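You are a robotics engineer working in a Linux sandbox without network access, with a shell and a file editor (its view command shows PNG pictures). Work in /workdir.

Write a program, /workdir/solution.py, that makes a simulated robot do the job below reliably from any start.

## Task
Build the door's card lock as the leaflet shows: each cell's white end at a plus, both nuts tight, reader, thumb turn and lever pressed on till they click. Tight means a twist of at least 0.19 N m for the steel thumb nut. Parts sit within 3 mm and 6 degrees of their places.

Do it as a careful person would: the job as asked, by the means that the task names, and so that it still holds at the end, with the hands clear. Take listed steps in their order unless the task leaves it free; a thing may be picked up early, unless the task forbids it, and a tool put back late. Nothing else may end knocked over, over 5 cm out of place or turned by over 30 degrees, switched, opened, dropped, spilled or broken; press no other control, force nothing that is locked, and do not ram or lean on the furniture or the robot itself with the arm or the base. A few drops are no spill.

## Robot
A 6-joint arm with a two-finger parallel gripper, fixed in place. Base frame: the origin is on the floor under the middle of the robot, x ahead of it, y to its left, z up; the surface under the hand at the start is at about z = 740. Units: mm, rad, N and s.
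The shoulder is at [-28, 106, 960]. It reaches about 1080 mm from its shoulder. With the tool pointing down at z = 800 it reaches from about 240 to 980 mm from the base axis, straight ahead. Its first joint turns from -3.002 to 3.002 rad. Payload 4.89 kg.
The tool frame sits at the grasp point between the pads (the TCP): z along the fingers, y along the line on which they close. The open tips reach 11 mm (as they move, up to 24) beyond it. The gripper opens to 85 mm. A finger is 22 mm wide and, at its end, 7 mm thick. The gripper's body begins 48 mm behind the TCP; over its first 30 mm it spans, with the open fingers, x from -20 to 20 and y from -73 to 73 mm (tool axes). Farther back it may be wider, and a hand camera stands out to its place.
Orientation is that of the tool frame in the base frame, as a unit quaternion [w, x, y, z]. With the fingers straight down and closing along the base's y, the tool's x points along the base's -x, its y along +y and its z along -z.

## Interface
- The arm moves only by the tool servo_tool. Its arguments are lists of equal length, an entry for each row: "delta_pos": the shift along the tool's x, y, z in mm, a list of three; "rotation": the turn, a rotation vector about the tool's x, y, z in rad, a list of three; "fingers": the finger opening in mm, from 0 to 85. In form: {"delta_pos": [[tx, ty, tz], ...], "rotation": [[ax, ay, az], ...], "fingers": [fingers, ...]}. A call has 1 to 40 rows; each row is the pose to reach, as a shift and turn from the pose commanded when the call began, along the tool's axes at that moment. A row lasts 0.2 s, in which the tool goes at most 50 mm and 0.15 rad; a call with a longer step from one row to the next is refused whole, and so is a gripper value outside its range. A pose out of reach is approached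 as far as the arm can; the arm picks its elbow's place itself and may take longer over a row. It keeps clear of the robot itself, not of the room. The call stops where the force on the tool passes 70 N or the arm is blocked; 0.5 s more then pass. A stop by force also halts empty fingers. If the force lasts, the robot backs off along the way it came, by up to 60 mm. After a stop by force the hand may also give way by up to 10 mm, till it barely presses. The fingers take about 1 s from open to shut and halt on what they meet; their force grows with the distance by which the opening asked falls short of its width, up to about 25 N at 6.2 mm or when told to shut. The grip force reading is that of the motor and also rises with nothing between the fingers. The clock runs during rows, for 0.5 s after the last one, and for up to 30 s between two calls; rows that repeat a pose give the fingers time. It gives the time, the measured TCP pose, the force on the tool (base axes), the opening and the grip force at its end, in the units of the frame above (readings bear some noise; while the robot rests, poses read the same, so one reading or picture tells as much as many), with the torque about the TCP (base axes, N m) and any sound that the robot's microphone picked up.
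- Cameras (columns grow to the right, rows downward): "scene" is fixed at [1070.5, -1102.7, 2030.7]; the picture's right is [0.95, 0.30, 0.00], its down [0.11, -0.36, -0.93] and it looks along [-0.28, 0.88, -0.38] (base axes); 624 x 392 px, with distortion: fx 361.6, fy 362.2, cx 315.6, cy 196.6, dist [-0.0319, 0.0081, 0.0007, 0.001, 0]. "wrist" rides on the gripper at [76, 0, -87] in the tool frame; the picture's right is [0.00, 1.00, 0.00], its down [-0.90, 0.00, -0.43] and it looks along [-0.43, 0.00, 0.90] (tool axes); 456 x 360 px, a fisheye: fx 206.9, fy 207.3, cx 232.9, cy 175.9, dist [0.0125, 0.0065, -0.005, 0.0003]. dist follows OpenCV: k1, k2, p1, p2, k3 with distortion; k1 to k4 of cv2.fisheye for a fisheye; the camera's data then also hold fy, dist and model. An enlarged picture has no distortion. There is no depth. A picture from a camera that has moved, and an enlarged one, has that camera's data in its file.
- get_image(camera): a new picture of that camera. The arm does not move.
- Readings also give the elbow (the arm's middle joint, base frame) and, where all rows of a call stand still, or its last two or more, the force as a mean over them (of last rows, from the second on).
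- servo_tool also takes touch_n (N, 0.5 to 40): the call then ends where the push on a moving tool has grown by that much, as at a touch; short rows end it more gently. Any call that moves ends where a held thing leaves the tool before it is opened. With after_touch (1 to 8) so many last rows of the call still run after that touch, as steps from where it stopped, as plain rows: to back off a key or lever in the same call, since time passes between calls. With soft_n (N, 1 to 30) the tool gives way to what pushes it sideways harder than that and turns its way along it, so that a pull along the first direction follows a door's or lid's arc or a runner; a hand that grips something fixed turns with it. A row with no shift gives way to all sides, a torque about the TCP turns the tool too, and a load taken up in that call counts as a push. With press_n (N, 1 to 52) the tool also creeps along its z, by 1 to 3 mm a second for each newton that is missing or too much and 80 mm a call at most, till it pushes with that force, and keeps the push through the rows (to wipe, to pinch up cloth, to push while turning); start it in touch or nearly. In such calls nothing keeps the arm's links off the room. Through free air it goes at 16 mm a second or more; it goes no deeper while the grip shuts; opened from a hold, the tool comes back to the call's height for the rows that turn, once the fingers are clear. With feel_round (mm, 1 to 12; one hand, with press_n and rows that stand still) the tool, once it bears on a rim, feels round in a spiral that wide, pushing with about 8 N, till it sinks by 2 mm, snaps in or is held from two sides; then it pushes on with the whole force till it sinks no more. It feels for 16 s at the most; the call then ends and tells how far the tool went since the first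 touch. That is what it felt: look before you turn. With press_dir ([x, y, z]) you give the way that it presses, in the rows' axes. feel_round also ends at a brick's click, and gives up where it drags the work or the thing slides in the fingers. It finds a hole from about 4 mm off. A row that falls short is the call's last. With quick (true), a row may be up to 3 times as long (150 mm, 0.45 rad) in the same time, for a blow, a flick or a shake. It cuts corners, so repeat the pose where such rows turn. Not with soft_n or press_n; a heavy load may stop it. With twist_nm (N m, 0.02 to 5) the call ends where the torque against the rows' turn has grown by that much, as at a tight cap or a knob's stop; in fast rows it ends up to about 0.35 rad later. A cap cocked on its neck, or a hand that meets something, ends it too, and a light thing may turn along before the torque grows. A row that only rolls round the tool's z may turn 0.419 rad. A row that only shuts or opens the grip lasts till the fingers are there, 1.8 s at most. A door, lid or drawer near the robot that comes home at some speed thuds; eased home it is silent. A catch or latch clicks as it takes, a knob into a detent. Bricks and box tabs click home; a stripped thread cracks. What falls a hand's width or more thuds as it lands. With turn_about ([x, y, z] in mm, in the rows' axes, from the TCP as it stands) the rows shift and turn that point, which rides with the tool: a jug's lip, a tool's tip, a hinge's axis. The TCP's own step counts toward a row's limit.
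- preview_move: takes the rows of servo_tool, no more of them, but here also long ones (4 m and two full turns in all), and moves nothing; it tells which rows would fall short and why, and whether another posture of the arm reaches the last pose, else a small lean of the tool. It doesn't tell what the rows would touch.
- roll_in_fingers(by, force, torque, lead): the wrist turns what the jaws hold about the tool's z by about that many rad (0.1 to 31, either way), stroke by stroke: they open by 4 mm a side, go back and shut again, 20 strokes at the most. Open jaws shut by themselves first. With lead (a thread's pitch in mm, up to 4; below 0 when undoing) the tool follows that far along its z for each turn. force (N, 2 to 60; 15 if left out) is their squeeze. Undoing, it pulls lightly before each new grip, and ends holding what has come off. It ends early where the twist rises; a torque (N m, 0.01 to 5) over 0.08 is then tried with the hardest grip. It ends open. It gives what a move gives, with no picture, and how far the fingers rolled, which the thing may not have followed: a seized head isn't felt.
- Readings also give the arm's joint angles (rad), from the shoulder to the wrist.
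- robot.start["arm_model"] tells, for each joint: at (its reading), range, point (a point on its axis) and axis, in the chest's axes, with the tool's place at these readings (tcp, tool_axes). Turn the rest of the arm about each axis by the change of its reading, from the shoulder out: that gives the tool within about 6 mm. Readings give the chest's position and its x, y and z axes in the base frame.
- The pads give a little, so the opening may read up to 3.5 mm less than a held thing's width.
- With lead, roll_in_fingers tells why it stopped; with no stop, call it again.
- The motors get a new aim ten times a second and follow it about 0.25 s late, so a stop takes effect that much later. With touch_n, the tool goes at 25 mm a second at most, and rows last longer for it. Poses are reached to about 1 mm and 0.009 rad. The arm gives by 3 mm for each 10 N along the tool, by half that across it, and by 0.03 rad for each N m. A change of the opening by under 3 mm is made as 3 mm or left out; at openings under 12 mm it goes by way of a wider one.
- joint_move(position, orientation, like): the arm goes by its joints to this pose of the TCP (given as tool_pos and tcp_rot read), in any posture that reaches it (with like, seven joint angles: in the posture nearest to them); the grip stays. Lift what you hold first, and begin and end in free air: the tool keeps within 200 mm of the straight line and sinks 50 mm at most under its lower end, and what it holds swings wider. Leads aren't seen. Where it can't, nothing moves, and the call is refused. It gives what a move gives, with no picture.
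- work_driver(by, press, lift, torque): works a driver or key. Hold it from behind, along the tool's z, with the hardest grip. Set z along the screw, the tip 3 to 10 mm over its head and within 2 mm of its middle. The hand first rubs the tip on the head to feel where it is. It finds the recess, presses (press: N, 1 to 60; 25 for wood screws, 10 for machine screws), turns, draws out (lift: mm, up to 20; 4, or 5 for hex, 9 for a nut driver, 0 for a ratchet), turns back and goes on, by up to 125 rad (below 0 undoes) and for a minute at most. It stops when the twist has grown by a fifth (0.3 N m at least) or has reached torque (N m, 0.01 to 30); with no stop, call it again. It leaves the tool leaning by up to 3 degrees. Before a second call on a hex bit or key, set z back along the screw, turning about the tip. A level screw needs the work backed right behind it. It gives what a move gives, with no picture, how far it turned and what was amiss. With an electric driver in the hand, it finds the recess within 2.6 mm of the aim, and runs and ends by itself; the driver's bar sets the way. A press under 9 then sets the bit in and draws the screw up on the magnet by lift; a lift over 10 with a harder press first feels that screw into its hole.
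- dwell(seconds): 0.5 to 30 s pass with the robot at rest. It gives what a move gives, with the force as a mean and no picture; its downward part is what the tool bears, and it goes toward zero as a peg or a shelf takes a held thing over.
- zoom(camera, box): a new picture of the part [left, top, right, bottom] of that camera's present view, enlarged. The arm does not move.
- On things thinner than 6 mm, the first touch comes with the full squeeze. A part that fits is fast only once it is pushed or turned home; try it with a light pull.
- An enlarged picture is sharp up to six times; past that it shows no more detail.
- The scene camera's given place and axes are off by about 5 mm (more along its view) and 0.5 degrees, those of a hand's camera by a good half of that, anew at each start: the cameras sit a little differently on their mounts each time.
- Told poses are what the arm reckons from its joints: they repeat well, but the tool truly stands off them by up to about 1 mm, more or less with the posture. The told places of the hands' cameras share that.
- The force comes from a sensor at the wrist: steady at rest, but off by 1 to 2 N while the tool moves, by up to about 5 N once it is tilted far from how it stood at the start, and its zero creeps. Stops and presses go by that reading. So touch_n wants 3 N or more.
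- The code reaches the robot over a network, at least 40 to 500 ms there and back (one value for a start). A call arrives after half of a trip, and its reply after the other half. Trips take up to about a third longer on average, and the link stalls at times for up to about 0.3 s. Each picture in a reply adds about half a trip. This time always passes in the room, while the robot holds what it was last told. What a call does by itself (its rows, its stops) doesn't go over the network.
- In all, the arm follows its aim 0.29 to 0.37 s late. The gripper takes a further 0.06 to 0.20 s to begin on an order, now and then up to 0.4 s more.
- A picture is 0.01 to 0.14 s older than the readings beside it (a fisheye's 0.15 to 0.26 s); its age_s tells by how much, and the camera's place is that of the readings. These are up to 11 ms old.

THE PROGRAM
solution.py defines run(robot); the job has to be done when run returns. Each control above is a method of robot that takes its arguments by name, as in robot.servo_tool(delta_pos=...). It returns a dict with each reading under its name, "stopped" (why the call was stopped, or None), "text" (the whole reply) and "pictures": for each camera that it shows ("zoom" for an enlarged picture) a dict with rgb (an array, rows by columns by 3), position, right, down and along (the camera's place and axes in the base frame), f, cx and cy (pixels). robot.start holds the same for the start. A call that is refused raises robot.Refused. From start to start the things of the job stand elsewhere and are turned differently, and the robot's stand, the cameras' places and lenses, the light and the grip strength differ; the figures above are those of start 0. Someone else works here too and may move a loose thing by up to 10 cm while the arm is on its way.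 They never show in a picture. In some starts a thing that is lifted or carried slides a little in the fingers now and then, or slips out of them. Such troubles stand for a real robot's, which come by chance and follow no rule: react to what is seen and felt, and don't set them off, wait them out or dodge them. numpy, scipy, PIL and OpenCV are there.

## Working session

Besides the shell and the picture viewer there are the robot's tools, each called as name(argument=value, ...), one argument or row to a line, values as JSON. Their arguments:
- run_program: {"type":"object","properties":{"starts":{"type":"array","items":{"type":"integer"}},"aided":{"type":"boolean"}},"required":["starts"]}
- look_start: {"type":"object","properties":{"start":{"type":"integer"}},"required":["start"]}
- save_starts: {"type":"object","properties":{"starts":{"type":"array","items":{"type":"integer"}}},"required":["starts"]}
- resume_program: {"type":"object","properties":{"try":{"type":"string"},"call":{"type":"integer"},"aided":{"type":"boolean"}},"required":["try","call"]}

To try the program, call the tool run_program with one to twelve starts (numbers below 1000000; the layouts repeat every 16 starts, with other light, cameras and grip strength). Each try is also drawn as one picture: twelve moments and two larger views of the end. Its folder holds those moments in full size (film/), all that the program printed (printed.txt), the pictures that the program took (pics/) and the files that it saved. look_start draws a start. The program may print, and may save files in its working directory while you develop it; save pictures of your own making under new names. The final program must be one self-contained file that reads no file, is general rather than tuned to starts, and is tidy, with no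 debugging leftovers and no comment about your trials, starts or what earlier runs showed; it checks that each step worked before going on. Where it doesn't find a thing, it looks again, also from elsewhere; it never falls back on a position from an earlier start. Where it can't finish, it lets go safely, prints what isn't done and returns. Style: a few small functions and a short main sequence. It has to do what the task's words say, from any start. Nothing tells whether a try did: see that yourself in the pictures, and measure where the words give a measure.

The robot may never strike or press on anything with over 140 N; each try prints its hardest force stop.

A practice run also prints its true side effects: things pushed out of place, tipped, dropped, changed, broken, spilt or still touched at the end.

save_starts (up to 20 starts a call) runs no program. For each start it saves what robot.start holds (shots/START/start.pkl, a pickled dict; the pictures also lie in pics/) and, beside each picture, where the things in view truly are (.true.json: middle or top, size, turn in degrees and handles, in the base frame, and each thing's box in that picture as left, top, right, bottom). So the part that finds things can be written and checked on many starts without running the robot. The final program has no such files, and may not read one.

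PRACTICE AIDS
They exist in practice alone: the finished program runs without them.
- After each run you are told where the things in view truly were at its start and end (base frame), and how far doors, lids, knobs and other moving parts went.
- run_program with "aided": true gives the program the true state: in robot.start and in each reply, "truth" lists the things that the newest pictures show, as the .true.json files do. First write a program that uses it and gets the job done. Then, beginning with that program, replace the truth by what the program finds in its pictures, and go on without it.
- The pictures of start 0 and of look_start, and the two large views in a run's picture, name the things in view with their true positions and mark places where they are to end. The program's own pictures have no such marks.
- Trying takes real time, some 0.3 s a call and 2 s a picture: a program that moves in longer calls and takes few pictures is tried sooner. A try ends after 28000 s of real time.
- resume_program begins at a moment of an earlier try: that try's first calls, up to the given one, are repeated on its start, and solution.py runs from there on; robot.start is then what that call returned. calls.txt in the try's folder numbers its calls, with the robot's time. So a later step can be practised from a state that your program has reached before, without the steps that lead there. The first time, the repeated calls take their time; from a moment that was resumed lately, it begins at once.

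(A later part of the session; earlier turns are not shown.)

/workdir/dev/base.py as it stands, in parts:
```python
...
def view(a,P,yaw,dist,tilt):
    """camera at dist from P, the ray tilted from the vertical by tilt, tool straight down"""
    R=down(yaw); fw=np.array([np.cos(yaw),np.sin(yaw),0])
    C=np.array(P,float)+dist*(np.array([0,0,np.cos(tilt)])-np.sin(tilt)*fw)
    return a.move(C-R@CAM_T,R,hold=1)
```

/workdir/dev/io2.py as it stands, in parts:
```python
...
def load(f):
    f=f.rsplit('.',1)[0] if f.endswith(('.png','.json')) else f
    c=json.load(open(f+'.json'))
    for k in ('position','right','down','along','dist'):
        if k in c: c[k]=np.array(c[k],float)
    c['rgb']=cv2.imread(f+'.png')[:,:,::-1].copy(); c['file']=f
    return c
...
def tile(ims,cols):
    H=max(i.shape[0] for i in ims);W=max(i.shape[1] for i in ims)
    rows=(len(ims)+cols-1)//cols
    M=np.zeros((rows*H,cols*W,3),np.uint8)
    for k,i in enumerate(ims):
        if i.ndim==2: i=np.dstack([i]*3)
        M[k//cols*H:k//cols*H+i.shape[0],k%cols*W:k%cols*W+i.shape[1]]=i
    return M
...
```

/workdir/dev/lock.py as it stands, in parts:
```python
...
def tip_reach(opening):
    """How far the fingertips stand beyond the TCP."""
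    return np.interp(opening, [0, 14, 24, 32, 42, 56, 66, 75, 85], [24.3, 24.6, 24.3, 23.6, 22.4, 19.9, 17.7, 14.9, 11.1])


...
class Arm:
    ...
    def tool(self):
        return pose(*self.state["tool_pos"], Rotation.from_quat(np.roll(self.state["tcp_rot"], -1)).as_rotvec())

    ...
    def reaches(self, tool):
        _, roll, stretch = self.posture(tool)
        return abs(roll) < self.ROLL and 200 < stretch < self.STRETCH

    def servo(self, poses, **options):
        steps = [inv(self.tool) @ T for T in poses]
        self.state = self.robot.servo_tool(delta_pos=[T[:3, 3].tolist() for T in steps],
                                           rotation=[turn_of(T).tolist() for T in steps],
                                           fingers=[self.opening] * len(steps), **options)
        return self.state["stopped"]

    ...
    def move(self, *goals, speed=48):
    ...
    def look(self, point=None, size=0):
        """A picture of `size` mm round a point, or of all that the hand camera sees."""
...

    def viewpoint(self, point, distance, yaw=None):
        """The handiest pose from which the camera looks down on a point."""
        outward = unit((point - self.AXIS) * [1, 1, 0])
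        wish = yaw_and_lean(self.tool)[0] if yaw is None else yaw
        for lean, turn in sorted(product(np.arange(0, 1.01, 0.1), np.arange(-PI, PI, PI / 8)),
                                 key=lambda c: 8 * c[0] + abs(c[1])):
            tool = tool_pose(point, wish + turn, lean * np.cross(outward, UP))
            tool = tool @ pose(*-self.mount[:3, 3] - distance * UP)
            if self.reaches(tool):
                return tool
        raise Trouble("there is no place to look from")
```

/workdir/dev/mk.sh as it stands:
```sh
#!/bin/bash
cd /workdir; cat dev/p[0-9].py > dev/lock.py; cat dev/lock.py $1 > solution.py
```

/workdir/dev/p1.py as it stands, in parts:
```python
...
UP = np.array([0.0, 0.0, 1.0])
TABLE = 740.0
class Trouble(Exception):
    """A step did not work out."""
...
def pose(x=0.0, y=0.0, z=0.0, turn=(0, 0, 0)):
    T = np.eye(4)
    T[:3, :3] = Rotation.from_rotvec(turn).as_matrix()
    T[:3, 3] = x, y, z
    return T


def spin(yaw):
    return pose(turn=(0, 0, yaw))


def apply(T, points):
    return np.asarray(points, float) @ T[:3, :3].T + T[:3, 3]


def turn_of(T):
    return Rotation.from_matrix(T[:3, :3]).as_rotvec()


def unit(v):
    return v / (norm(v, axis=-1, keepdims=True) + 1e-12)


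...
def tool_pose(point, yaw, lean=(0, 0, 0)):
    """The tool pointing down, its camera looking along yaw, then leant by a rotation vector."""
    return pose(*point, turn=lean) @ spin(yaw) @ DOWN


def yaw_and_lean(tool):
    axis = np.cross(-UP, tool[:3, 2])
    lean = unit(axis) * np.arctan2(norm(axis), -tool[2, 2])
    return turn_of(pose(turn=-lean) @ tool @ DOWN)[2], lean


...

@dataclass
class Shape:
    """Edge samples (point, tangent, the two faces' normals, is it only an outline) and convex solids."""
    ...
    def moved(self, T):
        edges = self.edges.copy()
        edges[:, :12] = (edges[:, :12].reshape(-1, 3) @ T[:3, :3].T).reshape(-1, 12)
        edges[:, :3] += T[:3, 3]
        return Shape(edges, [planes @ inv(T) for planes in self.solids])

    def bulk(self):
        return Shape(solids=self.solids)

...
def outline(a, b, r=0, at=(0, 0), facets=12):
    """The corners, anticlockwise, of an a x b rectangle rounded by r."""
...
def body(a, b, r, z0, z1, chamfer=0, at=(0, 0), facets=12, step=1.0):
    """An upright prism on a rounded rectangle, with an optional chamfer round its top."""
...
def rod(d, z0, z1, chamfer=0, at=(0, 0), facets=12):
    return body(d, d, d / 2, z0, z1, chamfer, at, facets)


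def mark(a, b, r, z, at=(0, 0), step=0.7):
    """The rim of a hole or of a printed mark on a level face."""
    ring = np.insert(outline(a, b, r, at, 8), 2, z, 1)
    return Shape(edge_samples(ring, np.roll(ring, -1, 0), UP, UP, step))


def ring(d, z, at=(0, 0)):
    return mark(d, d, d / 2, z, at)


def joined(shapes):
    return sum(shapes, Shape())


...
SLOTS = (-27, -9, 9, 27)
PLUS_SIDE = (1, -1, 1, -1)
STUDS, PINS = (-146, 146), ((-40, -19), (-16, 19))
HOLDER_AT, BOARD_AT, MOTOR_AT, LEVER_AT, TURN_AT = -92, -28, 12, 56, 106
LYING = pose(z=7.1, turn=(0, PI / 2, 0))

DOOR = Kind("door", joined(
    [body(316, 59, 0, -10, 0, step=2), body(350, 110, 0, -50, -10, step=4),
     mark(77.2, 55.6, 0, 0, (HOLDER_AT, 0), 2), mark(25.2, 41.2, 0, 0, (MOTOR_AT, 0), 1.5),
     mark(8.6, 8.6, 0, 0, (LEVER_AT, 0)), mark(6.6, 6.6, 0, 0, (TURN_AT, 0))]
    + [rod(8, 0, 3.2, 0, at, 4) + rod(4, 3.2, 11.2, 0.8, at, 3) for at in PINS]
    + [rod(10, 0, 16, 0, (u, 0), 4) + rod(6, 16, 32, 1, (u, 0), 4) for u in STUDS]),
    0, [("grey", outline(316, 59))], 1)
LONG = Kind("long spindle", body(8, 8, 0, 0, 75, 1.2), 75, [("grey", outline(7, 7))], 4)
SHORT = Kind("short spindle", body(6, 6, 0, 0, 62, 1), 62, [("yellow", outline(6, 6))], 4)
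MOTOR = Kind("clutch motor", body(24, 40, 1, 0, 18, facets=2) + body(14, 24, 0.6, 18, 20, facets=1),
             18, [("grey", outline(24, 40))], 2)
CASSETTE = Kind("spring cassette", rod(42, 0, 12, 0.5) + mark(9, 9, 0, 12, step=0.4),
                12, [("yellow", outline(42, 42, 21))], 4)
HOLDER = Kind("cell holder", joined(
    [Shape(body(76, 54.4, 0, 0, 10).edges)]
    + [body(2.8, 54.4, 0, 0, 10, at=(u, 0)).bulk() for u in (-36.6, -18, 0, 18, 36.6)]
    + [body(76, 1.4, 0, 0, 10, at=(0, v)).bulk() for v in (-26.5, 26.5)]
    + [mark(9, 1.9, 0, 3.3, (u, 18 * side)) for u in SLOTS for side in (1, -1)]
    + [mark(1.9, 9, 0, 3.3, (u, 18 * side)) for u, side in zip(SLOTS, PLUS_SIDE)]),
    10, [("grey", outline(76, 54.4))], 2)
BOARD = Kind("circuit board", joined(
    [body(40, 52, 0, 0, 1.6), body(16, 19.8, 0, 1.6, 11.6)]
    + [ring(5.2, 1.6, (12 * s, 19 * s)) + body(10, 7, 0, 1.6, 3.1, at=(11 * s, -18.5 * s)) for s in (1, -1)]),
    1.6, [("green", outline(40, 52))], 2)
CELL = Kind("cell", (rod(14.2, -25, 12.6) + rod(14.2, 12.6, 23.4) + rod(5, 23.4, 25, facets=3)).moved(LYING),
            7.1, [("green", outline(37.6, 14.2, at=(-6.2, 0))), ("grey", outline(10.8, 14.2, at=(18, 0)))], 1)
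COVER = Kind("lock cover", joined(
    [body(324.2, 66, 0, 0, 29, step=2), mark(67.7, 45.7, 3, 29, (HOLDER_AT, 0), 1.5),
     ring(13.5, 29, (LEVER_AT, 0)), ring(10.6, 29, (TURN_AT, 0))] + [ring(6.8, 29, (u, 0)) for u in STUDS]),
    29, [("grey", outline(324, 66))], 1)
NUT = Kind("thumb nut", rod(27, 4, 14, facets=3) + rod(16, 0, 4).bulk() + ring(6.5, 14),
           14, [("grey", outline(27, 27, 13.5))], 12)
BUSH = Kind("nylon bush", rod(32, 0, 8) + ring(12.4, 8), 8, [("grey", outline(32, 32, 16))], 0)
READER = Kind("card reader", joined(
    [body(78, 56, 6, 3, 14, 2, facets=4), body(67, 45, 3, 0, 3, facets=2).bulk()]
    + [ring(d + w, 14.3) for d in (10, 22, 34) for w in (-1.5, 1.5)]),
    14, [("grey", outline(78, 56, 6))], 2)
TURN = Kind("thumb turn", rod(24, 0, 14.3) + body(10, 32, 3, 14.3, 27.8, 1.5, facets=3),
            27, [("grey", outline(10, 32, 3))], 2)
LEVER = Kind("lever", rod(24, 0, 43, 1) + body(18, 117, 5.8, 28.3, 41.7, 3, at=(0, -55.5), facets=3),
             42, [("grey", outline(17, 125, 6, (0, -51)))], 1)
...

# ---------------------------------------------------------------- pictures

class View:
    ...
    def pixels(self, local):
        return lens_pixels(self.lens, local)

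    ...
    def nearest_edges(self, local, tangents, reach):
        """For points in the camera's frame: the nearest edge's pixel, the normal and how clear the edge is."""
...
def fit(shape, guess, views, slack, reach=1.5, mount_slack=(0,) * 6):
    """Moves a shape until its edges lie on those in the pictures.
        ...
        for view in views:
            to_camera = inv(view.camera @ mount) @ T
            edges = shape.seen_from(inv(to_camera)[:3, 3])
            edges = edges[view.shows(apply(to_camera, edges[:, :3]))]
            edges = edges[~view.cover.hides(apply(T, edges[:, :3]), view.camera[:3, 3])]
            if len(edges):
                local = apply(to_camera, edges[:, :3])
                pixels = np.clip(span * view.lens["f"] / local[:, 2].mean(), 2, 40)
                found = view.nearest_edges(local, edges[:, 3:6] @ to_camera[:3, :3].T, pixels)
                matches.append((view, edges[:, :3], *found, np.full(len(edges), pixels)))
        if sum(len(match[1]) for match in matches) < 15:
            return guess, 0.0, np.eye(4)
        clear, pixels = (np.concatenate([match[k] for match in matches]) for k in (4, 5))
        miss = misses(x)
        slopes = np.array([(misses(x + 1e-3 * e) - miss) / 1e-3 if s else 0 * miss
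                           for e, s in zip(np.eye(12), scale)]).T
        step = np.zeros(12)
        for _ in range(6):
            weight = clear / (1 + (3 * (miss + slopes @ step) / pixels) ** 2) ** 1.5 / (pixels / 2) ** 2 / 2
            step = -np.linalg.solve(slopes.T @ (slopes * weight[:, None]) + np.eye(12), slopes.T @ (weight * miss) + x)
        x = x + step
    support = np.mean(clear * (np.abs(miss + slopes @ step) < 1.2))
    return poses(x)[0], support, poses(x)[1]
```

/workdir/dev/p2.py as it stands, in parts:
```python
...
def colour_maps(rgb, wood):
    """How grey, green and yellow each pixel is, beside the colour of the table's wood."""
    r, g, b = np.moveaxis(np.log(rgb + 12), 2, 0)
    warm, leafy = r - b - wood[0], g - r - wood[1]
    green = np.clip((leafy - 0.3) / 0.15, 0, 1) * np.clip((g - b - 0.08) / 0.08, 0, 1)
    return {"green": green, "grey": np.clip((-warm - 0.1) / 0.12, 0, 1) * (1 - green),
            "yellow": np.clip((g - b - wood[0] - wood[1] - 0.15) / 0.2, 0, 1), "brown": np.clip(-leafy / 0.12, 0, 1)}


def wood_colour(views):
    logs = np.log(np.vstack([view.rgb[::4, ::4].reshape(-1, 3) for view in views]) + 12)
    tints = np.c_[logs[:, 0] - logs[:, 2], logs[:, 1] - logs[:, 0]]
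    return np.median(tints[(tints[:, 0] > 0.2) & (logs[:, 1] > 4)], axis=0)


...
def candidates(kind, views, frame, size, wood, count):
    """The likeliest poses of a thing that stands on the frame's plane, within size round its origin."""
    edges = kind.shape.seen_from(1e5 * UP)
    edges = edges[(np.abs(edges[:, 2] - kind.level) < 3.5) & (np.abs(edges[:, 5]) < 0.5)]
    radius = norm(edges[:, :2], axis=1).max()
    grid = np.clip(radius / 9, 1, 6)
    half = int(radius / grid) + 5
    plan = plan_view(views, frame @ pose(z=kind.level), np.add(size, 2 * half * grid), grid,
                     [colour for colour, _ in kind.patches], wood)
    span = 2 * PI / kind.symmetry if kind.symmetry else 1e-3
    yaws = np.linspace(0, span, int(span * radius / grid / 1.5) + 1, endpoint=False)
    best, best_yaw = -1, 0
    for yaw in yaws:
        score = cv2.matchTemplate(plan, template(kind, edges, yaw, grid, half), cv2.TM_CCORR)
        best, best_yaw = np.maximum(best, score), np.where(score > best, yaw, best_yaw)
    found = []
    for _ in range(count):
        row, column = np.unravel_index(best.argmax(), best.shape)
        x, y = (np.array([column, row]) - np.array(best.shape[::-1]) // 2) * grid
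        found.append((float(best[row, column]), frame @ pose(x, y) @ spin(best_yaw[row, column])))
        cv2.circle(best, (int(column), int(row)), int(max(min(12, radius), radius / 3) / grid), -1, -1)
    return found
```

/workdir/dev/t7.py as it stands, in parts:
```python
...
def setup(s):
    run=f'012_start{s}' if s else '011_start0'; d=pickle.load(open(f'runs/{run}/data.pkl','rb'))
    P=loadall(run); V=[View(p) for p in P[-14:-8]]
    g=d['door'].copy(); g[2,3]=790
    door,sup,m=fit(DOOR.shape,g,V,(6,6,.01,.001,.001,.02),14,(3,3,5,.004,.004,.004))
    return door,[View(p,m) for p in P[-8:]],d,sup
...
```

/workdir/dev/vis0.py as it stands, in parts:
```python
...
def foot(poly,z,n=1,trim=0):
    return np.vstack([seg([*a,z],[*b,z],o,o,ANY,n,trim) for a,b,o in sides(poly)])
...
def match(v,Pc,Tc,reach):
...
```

View /workdir/pics/m.png

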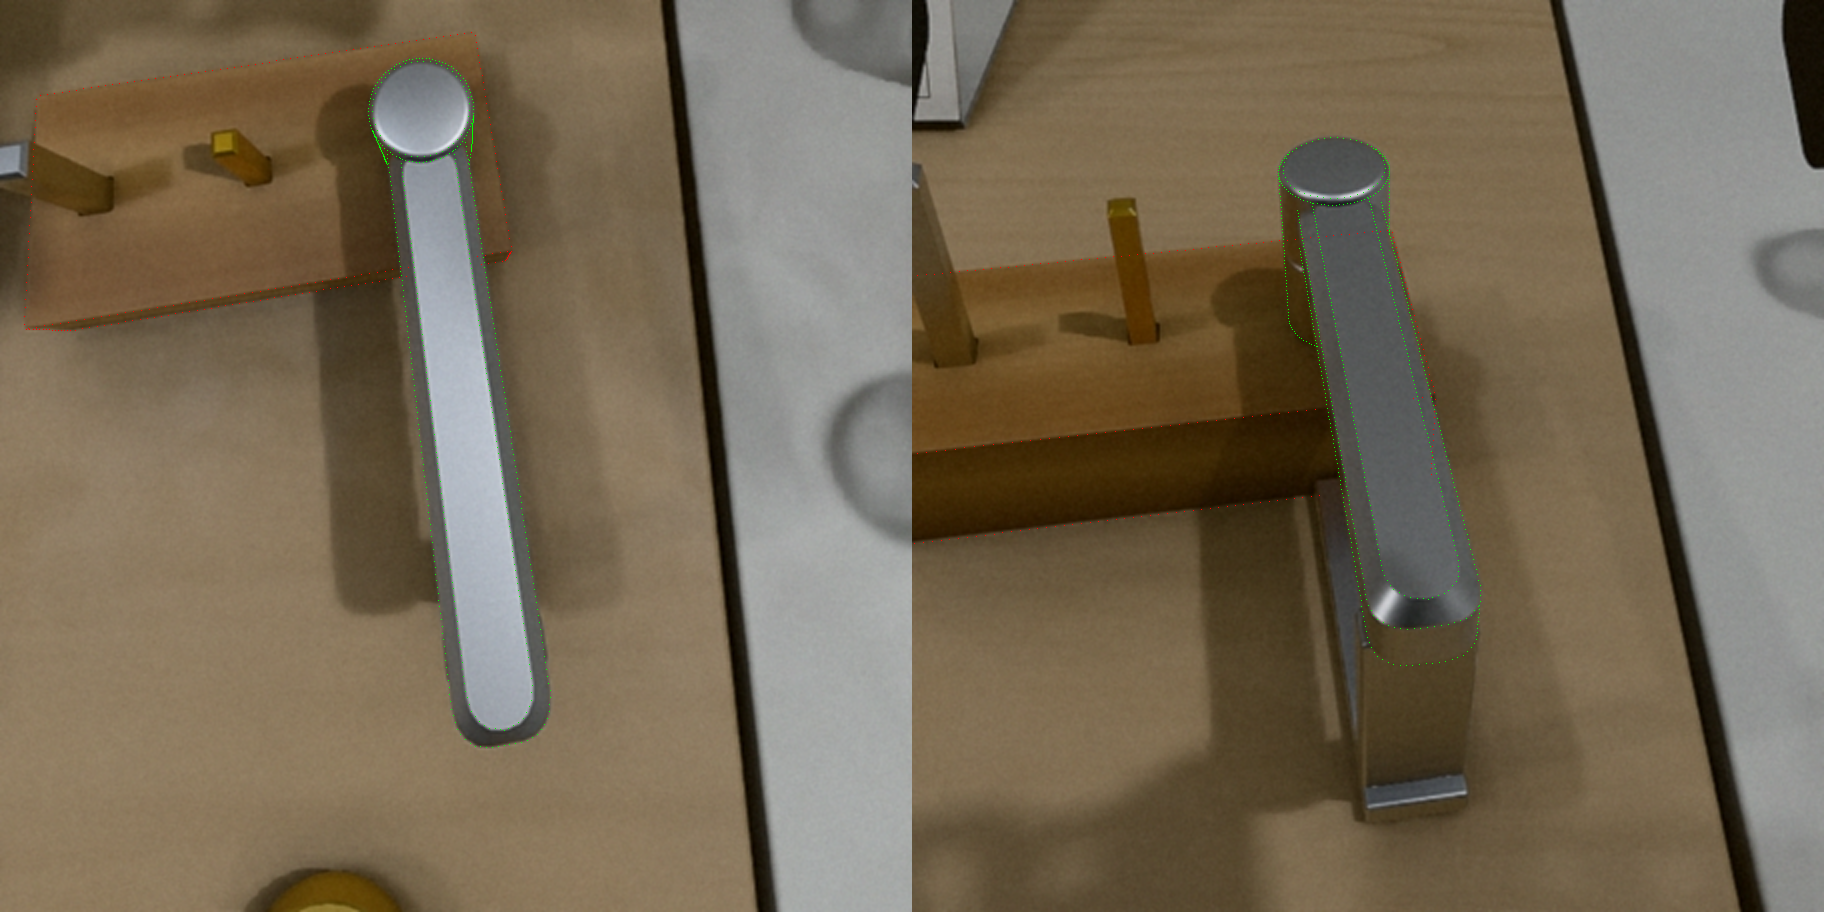

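```bash
cd /workdir
python - <<'EOF'
s=open('dev/p1.py').read()
a=s.index('@dataclass\nclass Kind'); b=s.index('SLOTS = ')
s=s[:a]+'''@dataclass(eq=False)
class Kind:
    """A kind of thing; its frame is under the middle of its foot."""
    name: str
    shape: Shape
    level: float      # height of the face by which it is searched
    patches: list     # (colour, outline) on that face
    symmetry: int     # ways round that count as the same
    grips: list = ()  # (closing direction, width, height of the fingertips), the best first
    stand: float = 0  # height of its foot over the table before it is fitted

    def __post_init__(self):
        low, high = self.shape.edges[:, :3].min(0), self.shape.edges[:, :3].max(0)
        self.middle, self.height, self.radius = (low + high) / 2, high[2], norm(high - low) / 2


'''+s[b:]
a=s.index('DOOR = Kind'); b=s.index('# ---------------------------------------------------------------- pictures')
s=s[:a]+'''DOOR = Kind("door", joined(
    [body(316, 59, 0, -10, 0, step=2), body(350, 110, 0, -50, -10, step=4),
     mark(77.2, 55.6, 0, 0, (HOLDER_AT, 0), 2), mark(25.2, 41.2, 0, 0, (MOTOR_AT, 0), 1.5),
     mark(8.6, 8.6, 0, 0, (LEVER_AT, 0)), mark(6.6, 6.6, 0, 0, (TURN_AT, 0)), body(22, 156, 0, -50, -42).bulk()]
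    + [rod(8, 0, 3.2, 0, at, 4) + rod(4, 3.2, 11.2, 0.8, at, 3) for at in PINS]
    + [rod(10, 0, 16, 0, (u, 0), 4) + rod(6, 16, 32, 1, (u, 0), 4) for u in STUDS]),
    0, [("grey", outline(316, 59))], 1, stand=50)
LONG = Kind("long spindle", body(8, 8, 0, 0, 75, 1.2), 75, [("grey", outline(7, 7))], 4, [(0, 8, 53)], 6)
SHORT = Kind("short spindle", body(6, 6, 0, 0, 62, 1), 62, [("yellow", outline(6, 6))], 4, [(0, 6, 42)], 6)
MOTOR = Kind("clutch motor", body(24, 40, 1, 0, 18, facets=2) + body(14, 24, 0.6, 18, 20, facets=1),
             18, [("grey", outline(24, 40))], 2, [(PI / 2, 40, 7.5), (0, 24, 7.5)])
CASSETTE = Kind("spring cassette", rod(42, 0, 12, 0.5) + mark(9, 9, 0, 12, step=0.4),
                12, [("yellow", outline(42, 42, 21))], 4, [(a, 42, 2) for a in (0, 0.4, -0.4, PI / 4)])
HOLDER = Kind("cell holder", joined(
    [Shape(body(76, 54.4, 0, 0, 10).edges)]
    + [body(2.8, 54.4, 0, 0, 10, at=(u, 0)).bulk() for u in (-36.6, -18, 0, 18, 36.6)]
    + [body(76, 1.4, 0, 0, 10, at=(0, v)).bulk() for v in (-26.5, 26.5)]
    + [mark(9, 1.9, 0, 3.3, (u, 18 * side)) for u in SLOTS for side in (1, -1)]
    + [mark(1.9, 9, 0, 3.3, (u, 18 * side)) for u, side in zip(SLOTS, PLUS_SIDE)]),
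    10, [("grey", outline(76, 54.4))], 2, [(PI / 2, 54.4, 4.5)])
BOARD = Kind("circuit board", joined(
    [body(40, 52, 0, 0, 1.6), body(16, 19.8, 0, 1.6, 11.6)]
    + [ring(5.2, 1.6, (12 * s, 19 * s)) + body(10, 7, 0, 1.6, 3.1, at=(11 * s, -18.5 * s)) for s in (1, -1)]),
    1.6, [("green", outline(40, 52))], 2, [(0, 16, 3.8)])
CELL = Kind("cell", (rod(14.2, -25, 12.6) + rod(14.2, 12.6, 23.4) + rod(5, 23.4, 25, facets=3)).moved(LYING),
            7.1, [("green", outline(37.6, 14.2, at=(-6.2, 0))), ("grey", outline(10.8, 14.2, at=(18, 0)))], 1,
            [(0, 50, 4), (PI / 2, 14.2, 2)])
COVER = Kind("lock cover", joined(
    [body(324.2, 66, 0, 0, 29, step=2), mark(67.7, 45.7, 3, 29, (HOLDER_AT, 0), 1.5),
     ring(13.5, 29, (LEVER_AT, 0)), ring(10.6, 29, (TURN_AT, 0))] + [ring(6.8, 29, (u, 0)) for u in STUDS]),
    29, [("grey", outline(324, 66))], 1, [(PI / 2, 66, 6)])
NUT = Kind("thumb nut", rod(27, 4, 14, facets=3) + rod(16, 0, 4).bulk() + ring(6.5, 14),
           14, [("grey", outline(27, 27, 13.5))], 12, [(PI / 12, 26.1, 4)])
BUSH = Kind("nylon bush", rod(32, 0, 8) + ring(12.4, 8), 8, [("grey", outline(32, 32, 16))], 12, [(0, 32, 1.8)])
READER = Kind("card reader", joined(
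    [body(78, 56, 6, 3, 14, 2, facets=4), body(67, 45, 3, 0, 3, facets=2).bulk()]
    + [ring(d + w, 14.3) for d in (10, 22, 34) for w in (-1.5, 1.5)]),
    14, [("grey", outline(78, 56, 6))], 2, [(PI / 2, 56, 4.5)])
TURN = Kind("thumb turn", rod(24, 0, 14.3) + body(10, 32, 3, 14.3, 27.8, 1.5, facets=3),
            21, [("grey", outline(24, 28, 12))], 2, [(0, 10, 16)])
LEVER = Kind("lever", rod(24, 0, 43, 1) + body(18, 117, 5.8, 28.3, 41.7, 3, at=(0, -55.5), facets=3),
             42, [("grey", outline(17, 125, 6, (0, -51)))], 1, [(0, 24, 16)], 30)
REST = Kind("cell rest", joined([body(136, 60, 0, 0, 3, step=2)] + [
    body(3, 8, 0, 3, 9, at=at).bulk() for at in product(range(-63, 64, 18), (-20, 20))]),
    3, [("grey", outline(136, 60))], 2)
RACK = Kind("spindle block", body(124, 60, 0, 0, 30, step=2) + body(16, 84, 0, 0, 55, at=(44, -70)).bulk(), 30, [], 1)
ON_RACK = {LONG: -45, SHORT: -2, LEVER: 44}
LEAFLET = Kind("leaflet", body(420, 324, 0, -4, 0, at=(0, 162), step=6).moved(pose(z=3, turn=(0.95, 0, 0)))
               + body(420, 190, 0, 0, 4, at=(0, 97)).bulk(), 3, [("grey", outline(420, 30, at=(0, 15)))], 1)


'''+s[b:]
s=s.replace('''found = view.nearest_edges(local, edges[:, 3:6] @ to_camera[:3, :3].T, pixels)
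                matches.append((view, edges[:, :3], *found, np.full(len(edges), pixels)))''','''found = view.nearest_edges(local, edges[:, 3:6] @ to_camera[:3, :3].T, pixels)
                matches.append((view, edges[:, :3], *found, np.tile([pixels, 160 / len(edges)], (len(edges), 1))))''')
s=s.replace('''clear, pixels = (np.concatenate([match[k] for match in matches]) for k in (4, 5))''','''clear, (pixels, share) = (np.concatenate([match[k] for match in matches]).T for k in (4, 5))''')
s=s.replace("weight = clear / (1 + (3 * (miss + slopes @ step) / pixels) ** 2) ** 1.5 / (pixels / 2) ** 2 / 2","weight = clear * share / pixels / (1 + (3 * (miss + slopes @ step) / pixels) ** 2) ** 1.5")
open('dev/p1.py','w').write(s)

s=open('dev/p2.py').read()
s=s.replace(', "brown": np.clip(-leafy / 0.12, 0, 1)}','}')
s=s.replace("kind.level) < 3.5)","kind.level) < 7.5)")
s=s.replace('''    span = 2 * PI / kind.symmetry if kind.symmetry else 1e-3
''','''    span = 2 * PI / kind.symmetry
''')
open('dev/p2.py','w').write(s)
EOF
cat > dev/p4.py <<'EOF'


# ---------------------------------------------------------------- the bench

@dataclass(eq=False)
class Thing:
    kind: Kind
    pose: np.ndarray
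    fitted: bool = False

    @property
    def middle(self):
        return apply(self.pose, self.kind.middle)


class Bench:
    """Knows where the door and the parts are."""
    LOOSE = {COVER: 1, READER: 1, HOLDER: 1, LEVER: 1, CASSETTE: 1, BOARD: 1, MOTOR: 1, BUSH: 1, NUT: 2, TURN: 1, CELL: 4}

    def __init__(self, arm):
        self.arm, self.things, self.door, self.wood = arm, [], None, None

    def solids(self, point, within, *but):
        return joined(t.kind.shape.bulk().moved(t.pose) for t in self.things
                      if t not in but and norm(t.middle - point) < t.kind.radius + within)

    def level(self, point, height):
        """A frame with the door's axes, at a height over the table."""
        return pose(*point[:2], self.door.pose[2, 3] - DOOR.stand + height) @ spin(turn_of(self.door.pose)[2])

    def guesses(self, kind, views, frame, size, count, but=None):
        """Fitted poses of a kind with their merits, the best first, where nothing else is known to lie."""
        found = []
        for score, guess in candidates(kind, views, frame, size, self.wood, count):
            middle = apply(guess, kind.middle)
            near = sorted(views, key=lambda v: norm(v.pixels(apply(inv(v.camera), [middle])) - 228))
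            for way in (0, PI) if kind in (DOOR, COVER) else (0,):
                T, support = self.refit(Thing(kind, guess @ spin(way)), near[:1 + (kind.radius > 60)], 1, but)
                if not self.taken(kind, T, but):
                    found.append((score + support, support, T))
        return sorted(found, key=lambda f: -f[0])

    def taken(self, kind, T, but):
        """Whether something else fills that place."""
        middle = apply(T, kind.middle)
        return any(t is not but and t.kind is not REST and t.kind.shape.distance(
            apply(inv(t.pose), middle + np.outer(np.arange(0, 30, 5), UP))) < 0 for t in self.things)

    def refit(self, thing, views, looseness, but=None):
        kind = thing.kind
        around = self.solids(thing.middle, kind.radius + 60, thing, but).moved(inv(thing.pose))
        tilt = 0.1 if kind is CELL else 0.01
        slack = (5, 5, 3 if kind is CELL else 1, 0.01, tilt, 0.15)
        return fit(kind.shape + around, thing.pose, views, slack, looseness * np.clip(kind.radius / 6, 2.5, 12))[:2]

    def find_door(self):
        arm = self.arm
        heading = np.arctan2(*(arm.tool[:3, 3] - arm.AXIS)[1::-1])
        views = []
        for swing in (0, -0.7, 0.7, -1.4, 1.4, -2.1, 2.1):
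            ahead = pose(*arm.AXIS) @ spin(heading + swing) @ pose(620, 0, TABLE + DOOR.stand)
            arm.move(arm.viewpoints(ahead[:3, 3], 400, heading + swing)[0])
            views.append(arm.look())
            self.wood = wood_colour(views)
            for score, guess in candidates(DOOR, views[-1:], ahead, (700, 1000), self.wood, 2):
                if score < 0.45 and len(views) < 4:
                    break
                arm.move(arm.viewpoints(guess[:3, 3], 400)[0])
                close = [arm.look(guess[:3, 3], 440)]
                guess = candidates(DOOR, close, guess, (120, 120), self.wood, 1)[0][1]
                T, support, _ = max((fit(DOOR.shape, guess @ spin(way), close, (8, 8, 6, 0.005, 0.005, 0.05), 12)
                                     for way in (0, PI)), key=lambda f: f[1])
                log("door", swing, score, support, T[:3, 3])
                if support > 0.6:
                    self.door = Thing(DOOR, pose(*T[:3, 3]) @ spin(turn_of(T)[2]), True)
                    self.things.append(self.door)
                    return close
        raise Trouble("the door was not found")

    def calibrate(self, views):
        """Feels the height of the door's plate, then finds how the camera truly sits from views of the door."""
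        arm, door = self.arm, self.door.pose
        facing = turn_of(door)[2] + PI / 2
        spot = apply(door, [(LEVER_AT + TURN_AT) / 2, 0, tip_reach(0)])
        arm.opening = 0
        arm.move(tool_pose(spot + 100 * UP, facing), tool_pose(spot + 20 * UP, facing))
        if not arm.feel(-45 * UP, 4):
            raise Trouble("the door's plate was not felt")
        door[2, 3] = arm.tool[2, 3] - tip_reach(0)
        arm.opening = 60
        arm.move(pose(z=70) @ arm.tool)
        for u, distance, turn in ((110, 190, 0), (40, 190, 1.6), (0, 360, 1.6), (0, 360, -1.6), (-40, 190, -1.6), (-100, 190, 0)):
            arm.move(arm.viewpoints(apply(door, [u, 0, 0]), distance, facing + turn)[0])
            views.append(arm.look(apply(door, [u, 0, 0]), 0.8 * distance))
        self.door.pose, support, arm.mount_error = fit(
            DOOR.shape, door, views, (6, 6, 0.05, 0.001, 0.001, 0.02), 14, (3, 3, 6, 0.005, 0.005, 0.005))
        log("calib", support, self.door.pose[:3, 3], turn_of(self.door.pose), arm.mount_error[:3, 3], 1000 * turn_of(arm.mount_error))
        if support < 0.7:
            raise Trouble("the pictures of the door do not agree")

    def overview(self):
        facing = turn_of(self.door.pose)[2] + PI / 2
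        views = []
        for u, v in ((-390, -190), (-390, 100), (-150, 100), (90, 100), (330, 100), (330, -190), (90, -190), (-150, -190)):
            point = apply(self.door.pose, [u, v, -DOOR.stand])
            self.travel(self.arm.viewpoints(point, 430, facing)[0])
            views.append(self.arm.look(point, 350))
        return views

    def search(self, kind, views, count, but=None):
        frame = self.level(apply(self.door.pose, [-30, -30, 0]), kind.stand)
        return self.guesses(kind, views, frame, (1000, 600), count, but)

    def survey(self, views):
        behind = self.level(apply(self.door.pose, [0, 160, 0]), 0)
        for _, _, T in self.guesses(LEAFLET, views, behind, (400, 180), 3)[:1]:
            self.things.append(Thing(LEAFLET, T))
        for kind, number in {**self.LOOSE, REST: 1}.items():
            for merit, support, T in self.search(kind, views, 2 * number + 5):
                if number and not self.taken(kind, T, None):
                    log("survey", kind.name, merit, support, apply(inv(self.door.pose), T[:3, 3]))
                    self.things.append(Thing(kind, T))
                    number -= 1

    def travel(self, goal):
        self.arm.move(goal)
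EOF
python - <<'EOF'
s=open('/workdir/dev/p3.py').read()
a=s.index('    def viewpoint(')
s=s[:a]+'''    def viewpoints(self, point, distance, yaw=None):
        """Poses from which the camera looks down on a point, the handiest first."""
        outward = unit((point - self.AXIS) * [1, 1, 0])
        wish = yaw_and_lean(self.tool)[0] if yaw is None else yaw
        ways = sorted(product(np.arange(0, 1.01, 0.1), np.arange(-PI, PI, PI / 8)), key=lambda c: 8 * c[0] + abs(c[1]))
        tools = [tool_pose(point, wish + turn, lean * np.cross(outward, UP)) @ pose(*-self.mount[:3, 3] - distance * UP)
                 for lean, turn in ways]
        tools = [tool for tool in tools if self.reaches(tool)]
        if not tools:
            raise Trouble("there is no place to look from")
        return tools

    def feel(self, shift, force, step=3.0):
        """Shifts the tool until it touches something; tells whether it did."""
        count = min(int(norm(shift) / step) + 1, 39)
        rows = [pose(*shift * (k + 1) / count) @ self.tool for k in range(count)]
        return bool(self.servo(rows + rows[-1:], touch_n=force))
'''
open('/workdir/dev/p3.py','w').write(s)
EOF
cat > dev/p9.py <<'EOF'


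def log(*a):
    np.set_printoptions(precision=2, suppress=True, linewidth=200)
    LOG.append(" ".join(f"{x:.2f}" if isinstance(x, (float, np.floating)) else str(x) for x in a))
    open("log.txt", "a").write(LOG[-1] + "\n")


LOG = []
EOF
cat > dev/t8.py <<'EOF'
import sys,time; sys.path.insert(0,'/workdir/dev')
from t7 import *
import lock
lock.log=lambda *a: L.append(a)
NAMES={'thumb nut':'steel thumb nut','cell':'green cell','lever':'lever handle'}
def truths(s,d):
    T=list(d['truth'].values())
    for f in glob.glob(f'shots/{s}/pics/*.true.json'): T+=json.load(open(f))['things']
    return T
for s in map(int,sys.argv[1:]):
    L=[]
    door,S,d,sup=setup(s); T=truths(s,d); t=time.time()
    b=Bench(None); b.wood=wood_colour(S); b.door=Thing(DOOR,door,True); b.things=[b.door]; b.survey(S)
    out=[]
    for th,l in zip(b.things[1:],[(0,0,0,0)]+L):
        tr=[np.array(x['centre']) for x in T if x['name']==NAMES.get(th.kind.name,th.kind.name)]
        e=min([norm(th.middle[:2]-x[:2]) for x in tr],default=-1)
        out.append(f"{th.kind.name[-6:]}:{l[2]:.1f}/{l[3]:.1f}/{e:.0f}")
    print(s,round(time.time()-t),' '.join(out))
EOF
dev/mk.sh /dev/null; (python dev/t8.py 0 1 2 3 & python dev/t8.py 4 5 6 7 8; wait)
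```

```text
0 38 eaflet:0.0/0.0/-1  cover:1.7/1.0/2 reader:1.6/0.9/1 holder:1.4/1.0/1 lever:1.5/0.7/-1 ssette:1.7/1.0/1  board:1.5/1.0/1  motor:1.6/0.8/1 n bush:1.8/0.9/1 mb nut:1.8/0.8/2 mb nut:1.7/0.8/1 b turn:1.4/0.7/1 cell:1.7/1.0/1 cell:1.7/0.9/1 cell:1.5/0.7/2 cell:1.4/0.8/1 l rest:1.7/0.9/-1
1 40 eaflet:0.0/0.0/-1  cover:1.7/0.9/2 reader:1.6/0.9/1 holder:1.4/0.8/2 lever:1.3/0.6/1 ssette:1.8/1.0/1  board:1.6/1.0/2  motor:1.6/0.8/1 n bush:1.9/1.0/2 mb nut:1.8/0.8/2 mb nut:1.7/0.8/2 b turn:1.4/0.7/2 cell:1.5/0.7/2 cell:1.5/0.7/2 cell:1.4/0.6/2 cell:1.4/0.6/2 l rest:1.7/1.0/-1
2 38 eaflet:0.0/0.0/-1  cover:1.8/1.0/2 reader:1.7/1.0/2 holder:1.5/0.9/1 lever:1.6/0.8/2 ssette:1.9/1.0/2  board:1.5/1.0/2  motor:1.6/0.7/3 n bush:1.8/0.9/3 mb nut:1.9/1.0/2 mb nut:1.7/0.8/2 b turn:1.4/0.7/2 cell:1.7/1.0/3 cell:1.5/0.8/2 cell:1.5/0.8/2 cell:1.5/0.8/2 l rest:1.7/0.9/-1
3 38 eaflet:0.0/0.0/2  cover:1.6/0.9/3 reader:1.5/0.8/3 holder:1.3/0.8/3 lever:1.5/0.7/3 ssette:1.7/0.9/3  board:1.3/0.9/3  motor:1.6/0.8/3 n bush:1.8/0.9/3 mb nut:1.7/0.8/2 mb nut:1.7/0.8/3 b turn:1.4/0.7/3 cell:1.7/1.0/3 cell:1.5/0.8/3 cell:1.4/0.6/2 cell:1.4/0.7/3 l rest:1.7/0.9/2
4 38 eaflet:0.0/0.0/6  cover:1.7/0.8/2 reader:1.5/0.8/1 holder:1.2/0.6/2 lever:1.5/0.8/3 ssette:1.8/0.9/2  board:1.4/1.0/2  motor:1.6/0.7/2 n bush:1.8/0.9/2 mb nut:1.8/0.9/2 mb nut:1.7/0.9/1 b turn:1.4/0.7/2 cell:1.6/0.8/1 cell:1.4/0.8/3 cell:1.3/0.6/2 cell:1.3/0.6/1 l rest:1.7/0.9/2
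5 44 eaflet:0.0/0.0/6  cover:1.8/1.0/2 reader:1.7/1.0/2 holder:1.4/0.9/2 lever:1.0/0.5/1 ssette:1.8/1.0/2  board:1.6/1.0/1  motor:1.7/0.8/1 n bush:1.8/0.9/2 mb nut:1.8/0.9/2 mb nut:1.7/0.9/2 b turn:1.4/0.7/2 cell:1.6/0.9/1 cell:1.5/0.8/2 cell:1.4/0.7/2 cell:1.3/0.8/2 l rest:1.6/0.9/2
6 36 eaflet:0.0/0.0/-1  cover:1.8/1.0/2 reader:1.7/1.0/2 holder:1.5/1.0/2 lever:1.3/0.6/6 ssette:1.6/0.9/2  board:1.5/1.0/1  motor:1.7/0.9/2 n bush:1.8/0.9/2 mb nut:1.7/0.8/2 mb nut:1.7/0.9/2 b turn:1.5/0.8/3 cell:1.6/0.9/3 cell:1.5/0.8/2 cell:1.5/0.8/2 cell:1.3/0.8/7 l rest:1.5/0.8/-1
7 38 eaflet:0.0/0.0/-1  cover:1.8/1.0/2 reader:1.5/0.9/2 holder:1.5/0.9/2 lever:1.3/0.6/-1 ssette:1.6/1.0/3  board:1.6/1.0/2  motor:1.7/0.9/2 n bush:1.8/0.9/2 mb nut:1.8/0.9/2 mb nut:1.8/0.8/2 b turn:1.4/0.7/2 cell:1.7/0.9/2 cell:1.7/0.9/2 cell:1.5/0.8/2 cell:1.3/0.8/171 l rest:1.7/0.9/-1
8 32 eaflet:0.0/0.0/2  cover:1.7/0.9/1 reader:1.7/1.0/2 holder:1.4/0.9/1 lever:1.3/0.6/1 ssette:1.7/0.9/1  board:1.6/1.0/2  motor:1.6/0.7/1 n bush:1.9/1.0/1 mb nut:1.7/0.9/1 mb nut:1.7/0.8/1 b turn:1.4/0.7/1 cell:1.7/1.0/3 cell:1.7/0.9/1 cell:1.5/0.9/2 cell:1.3/0.8/2 l rest:1.5/0.9/3
```

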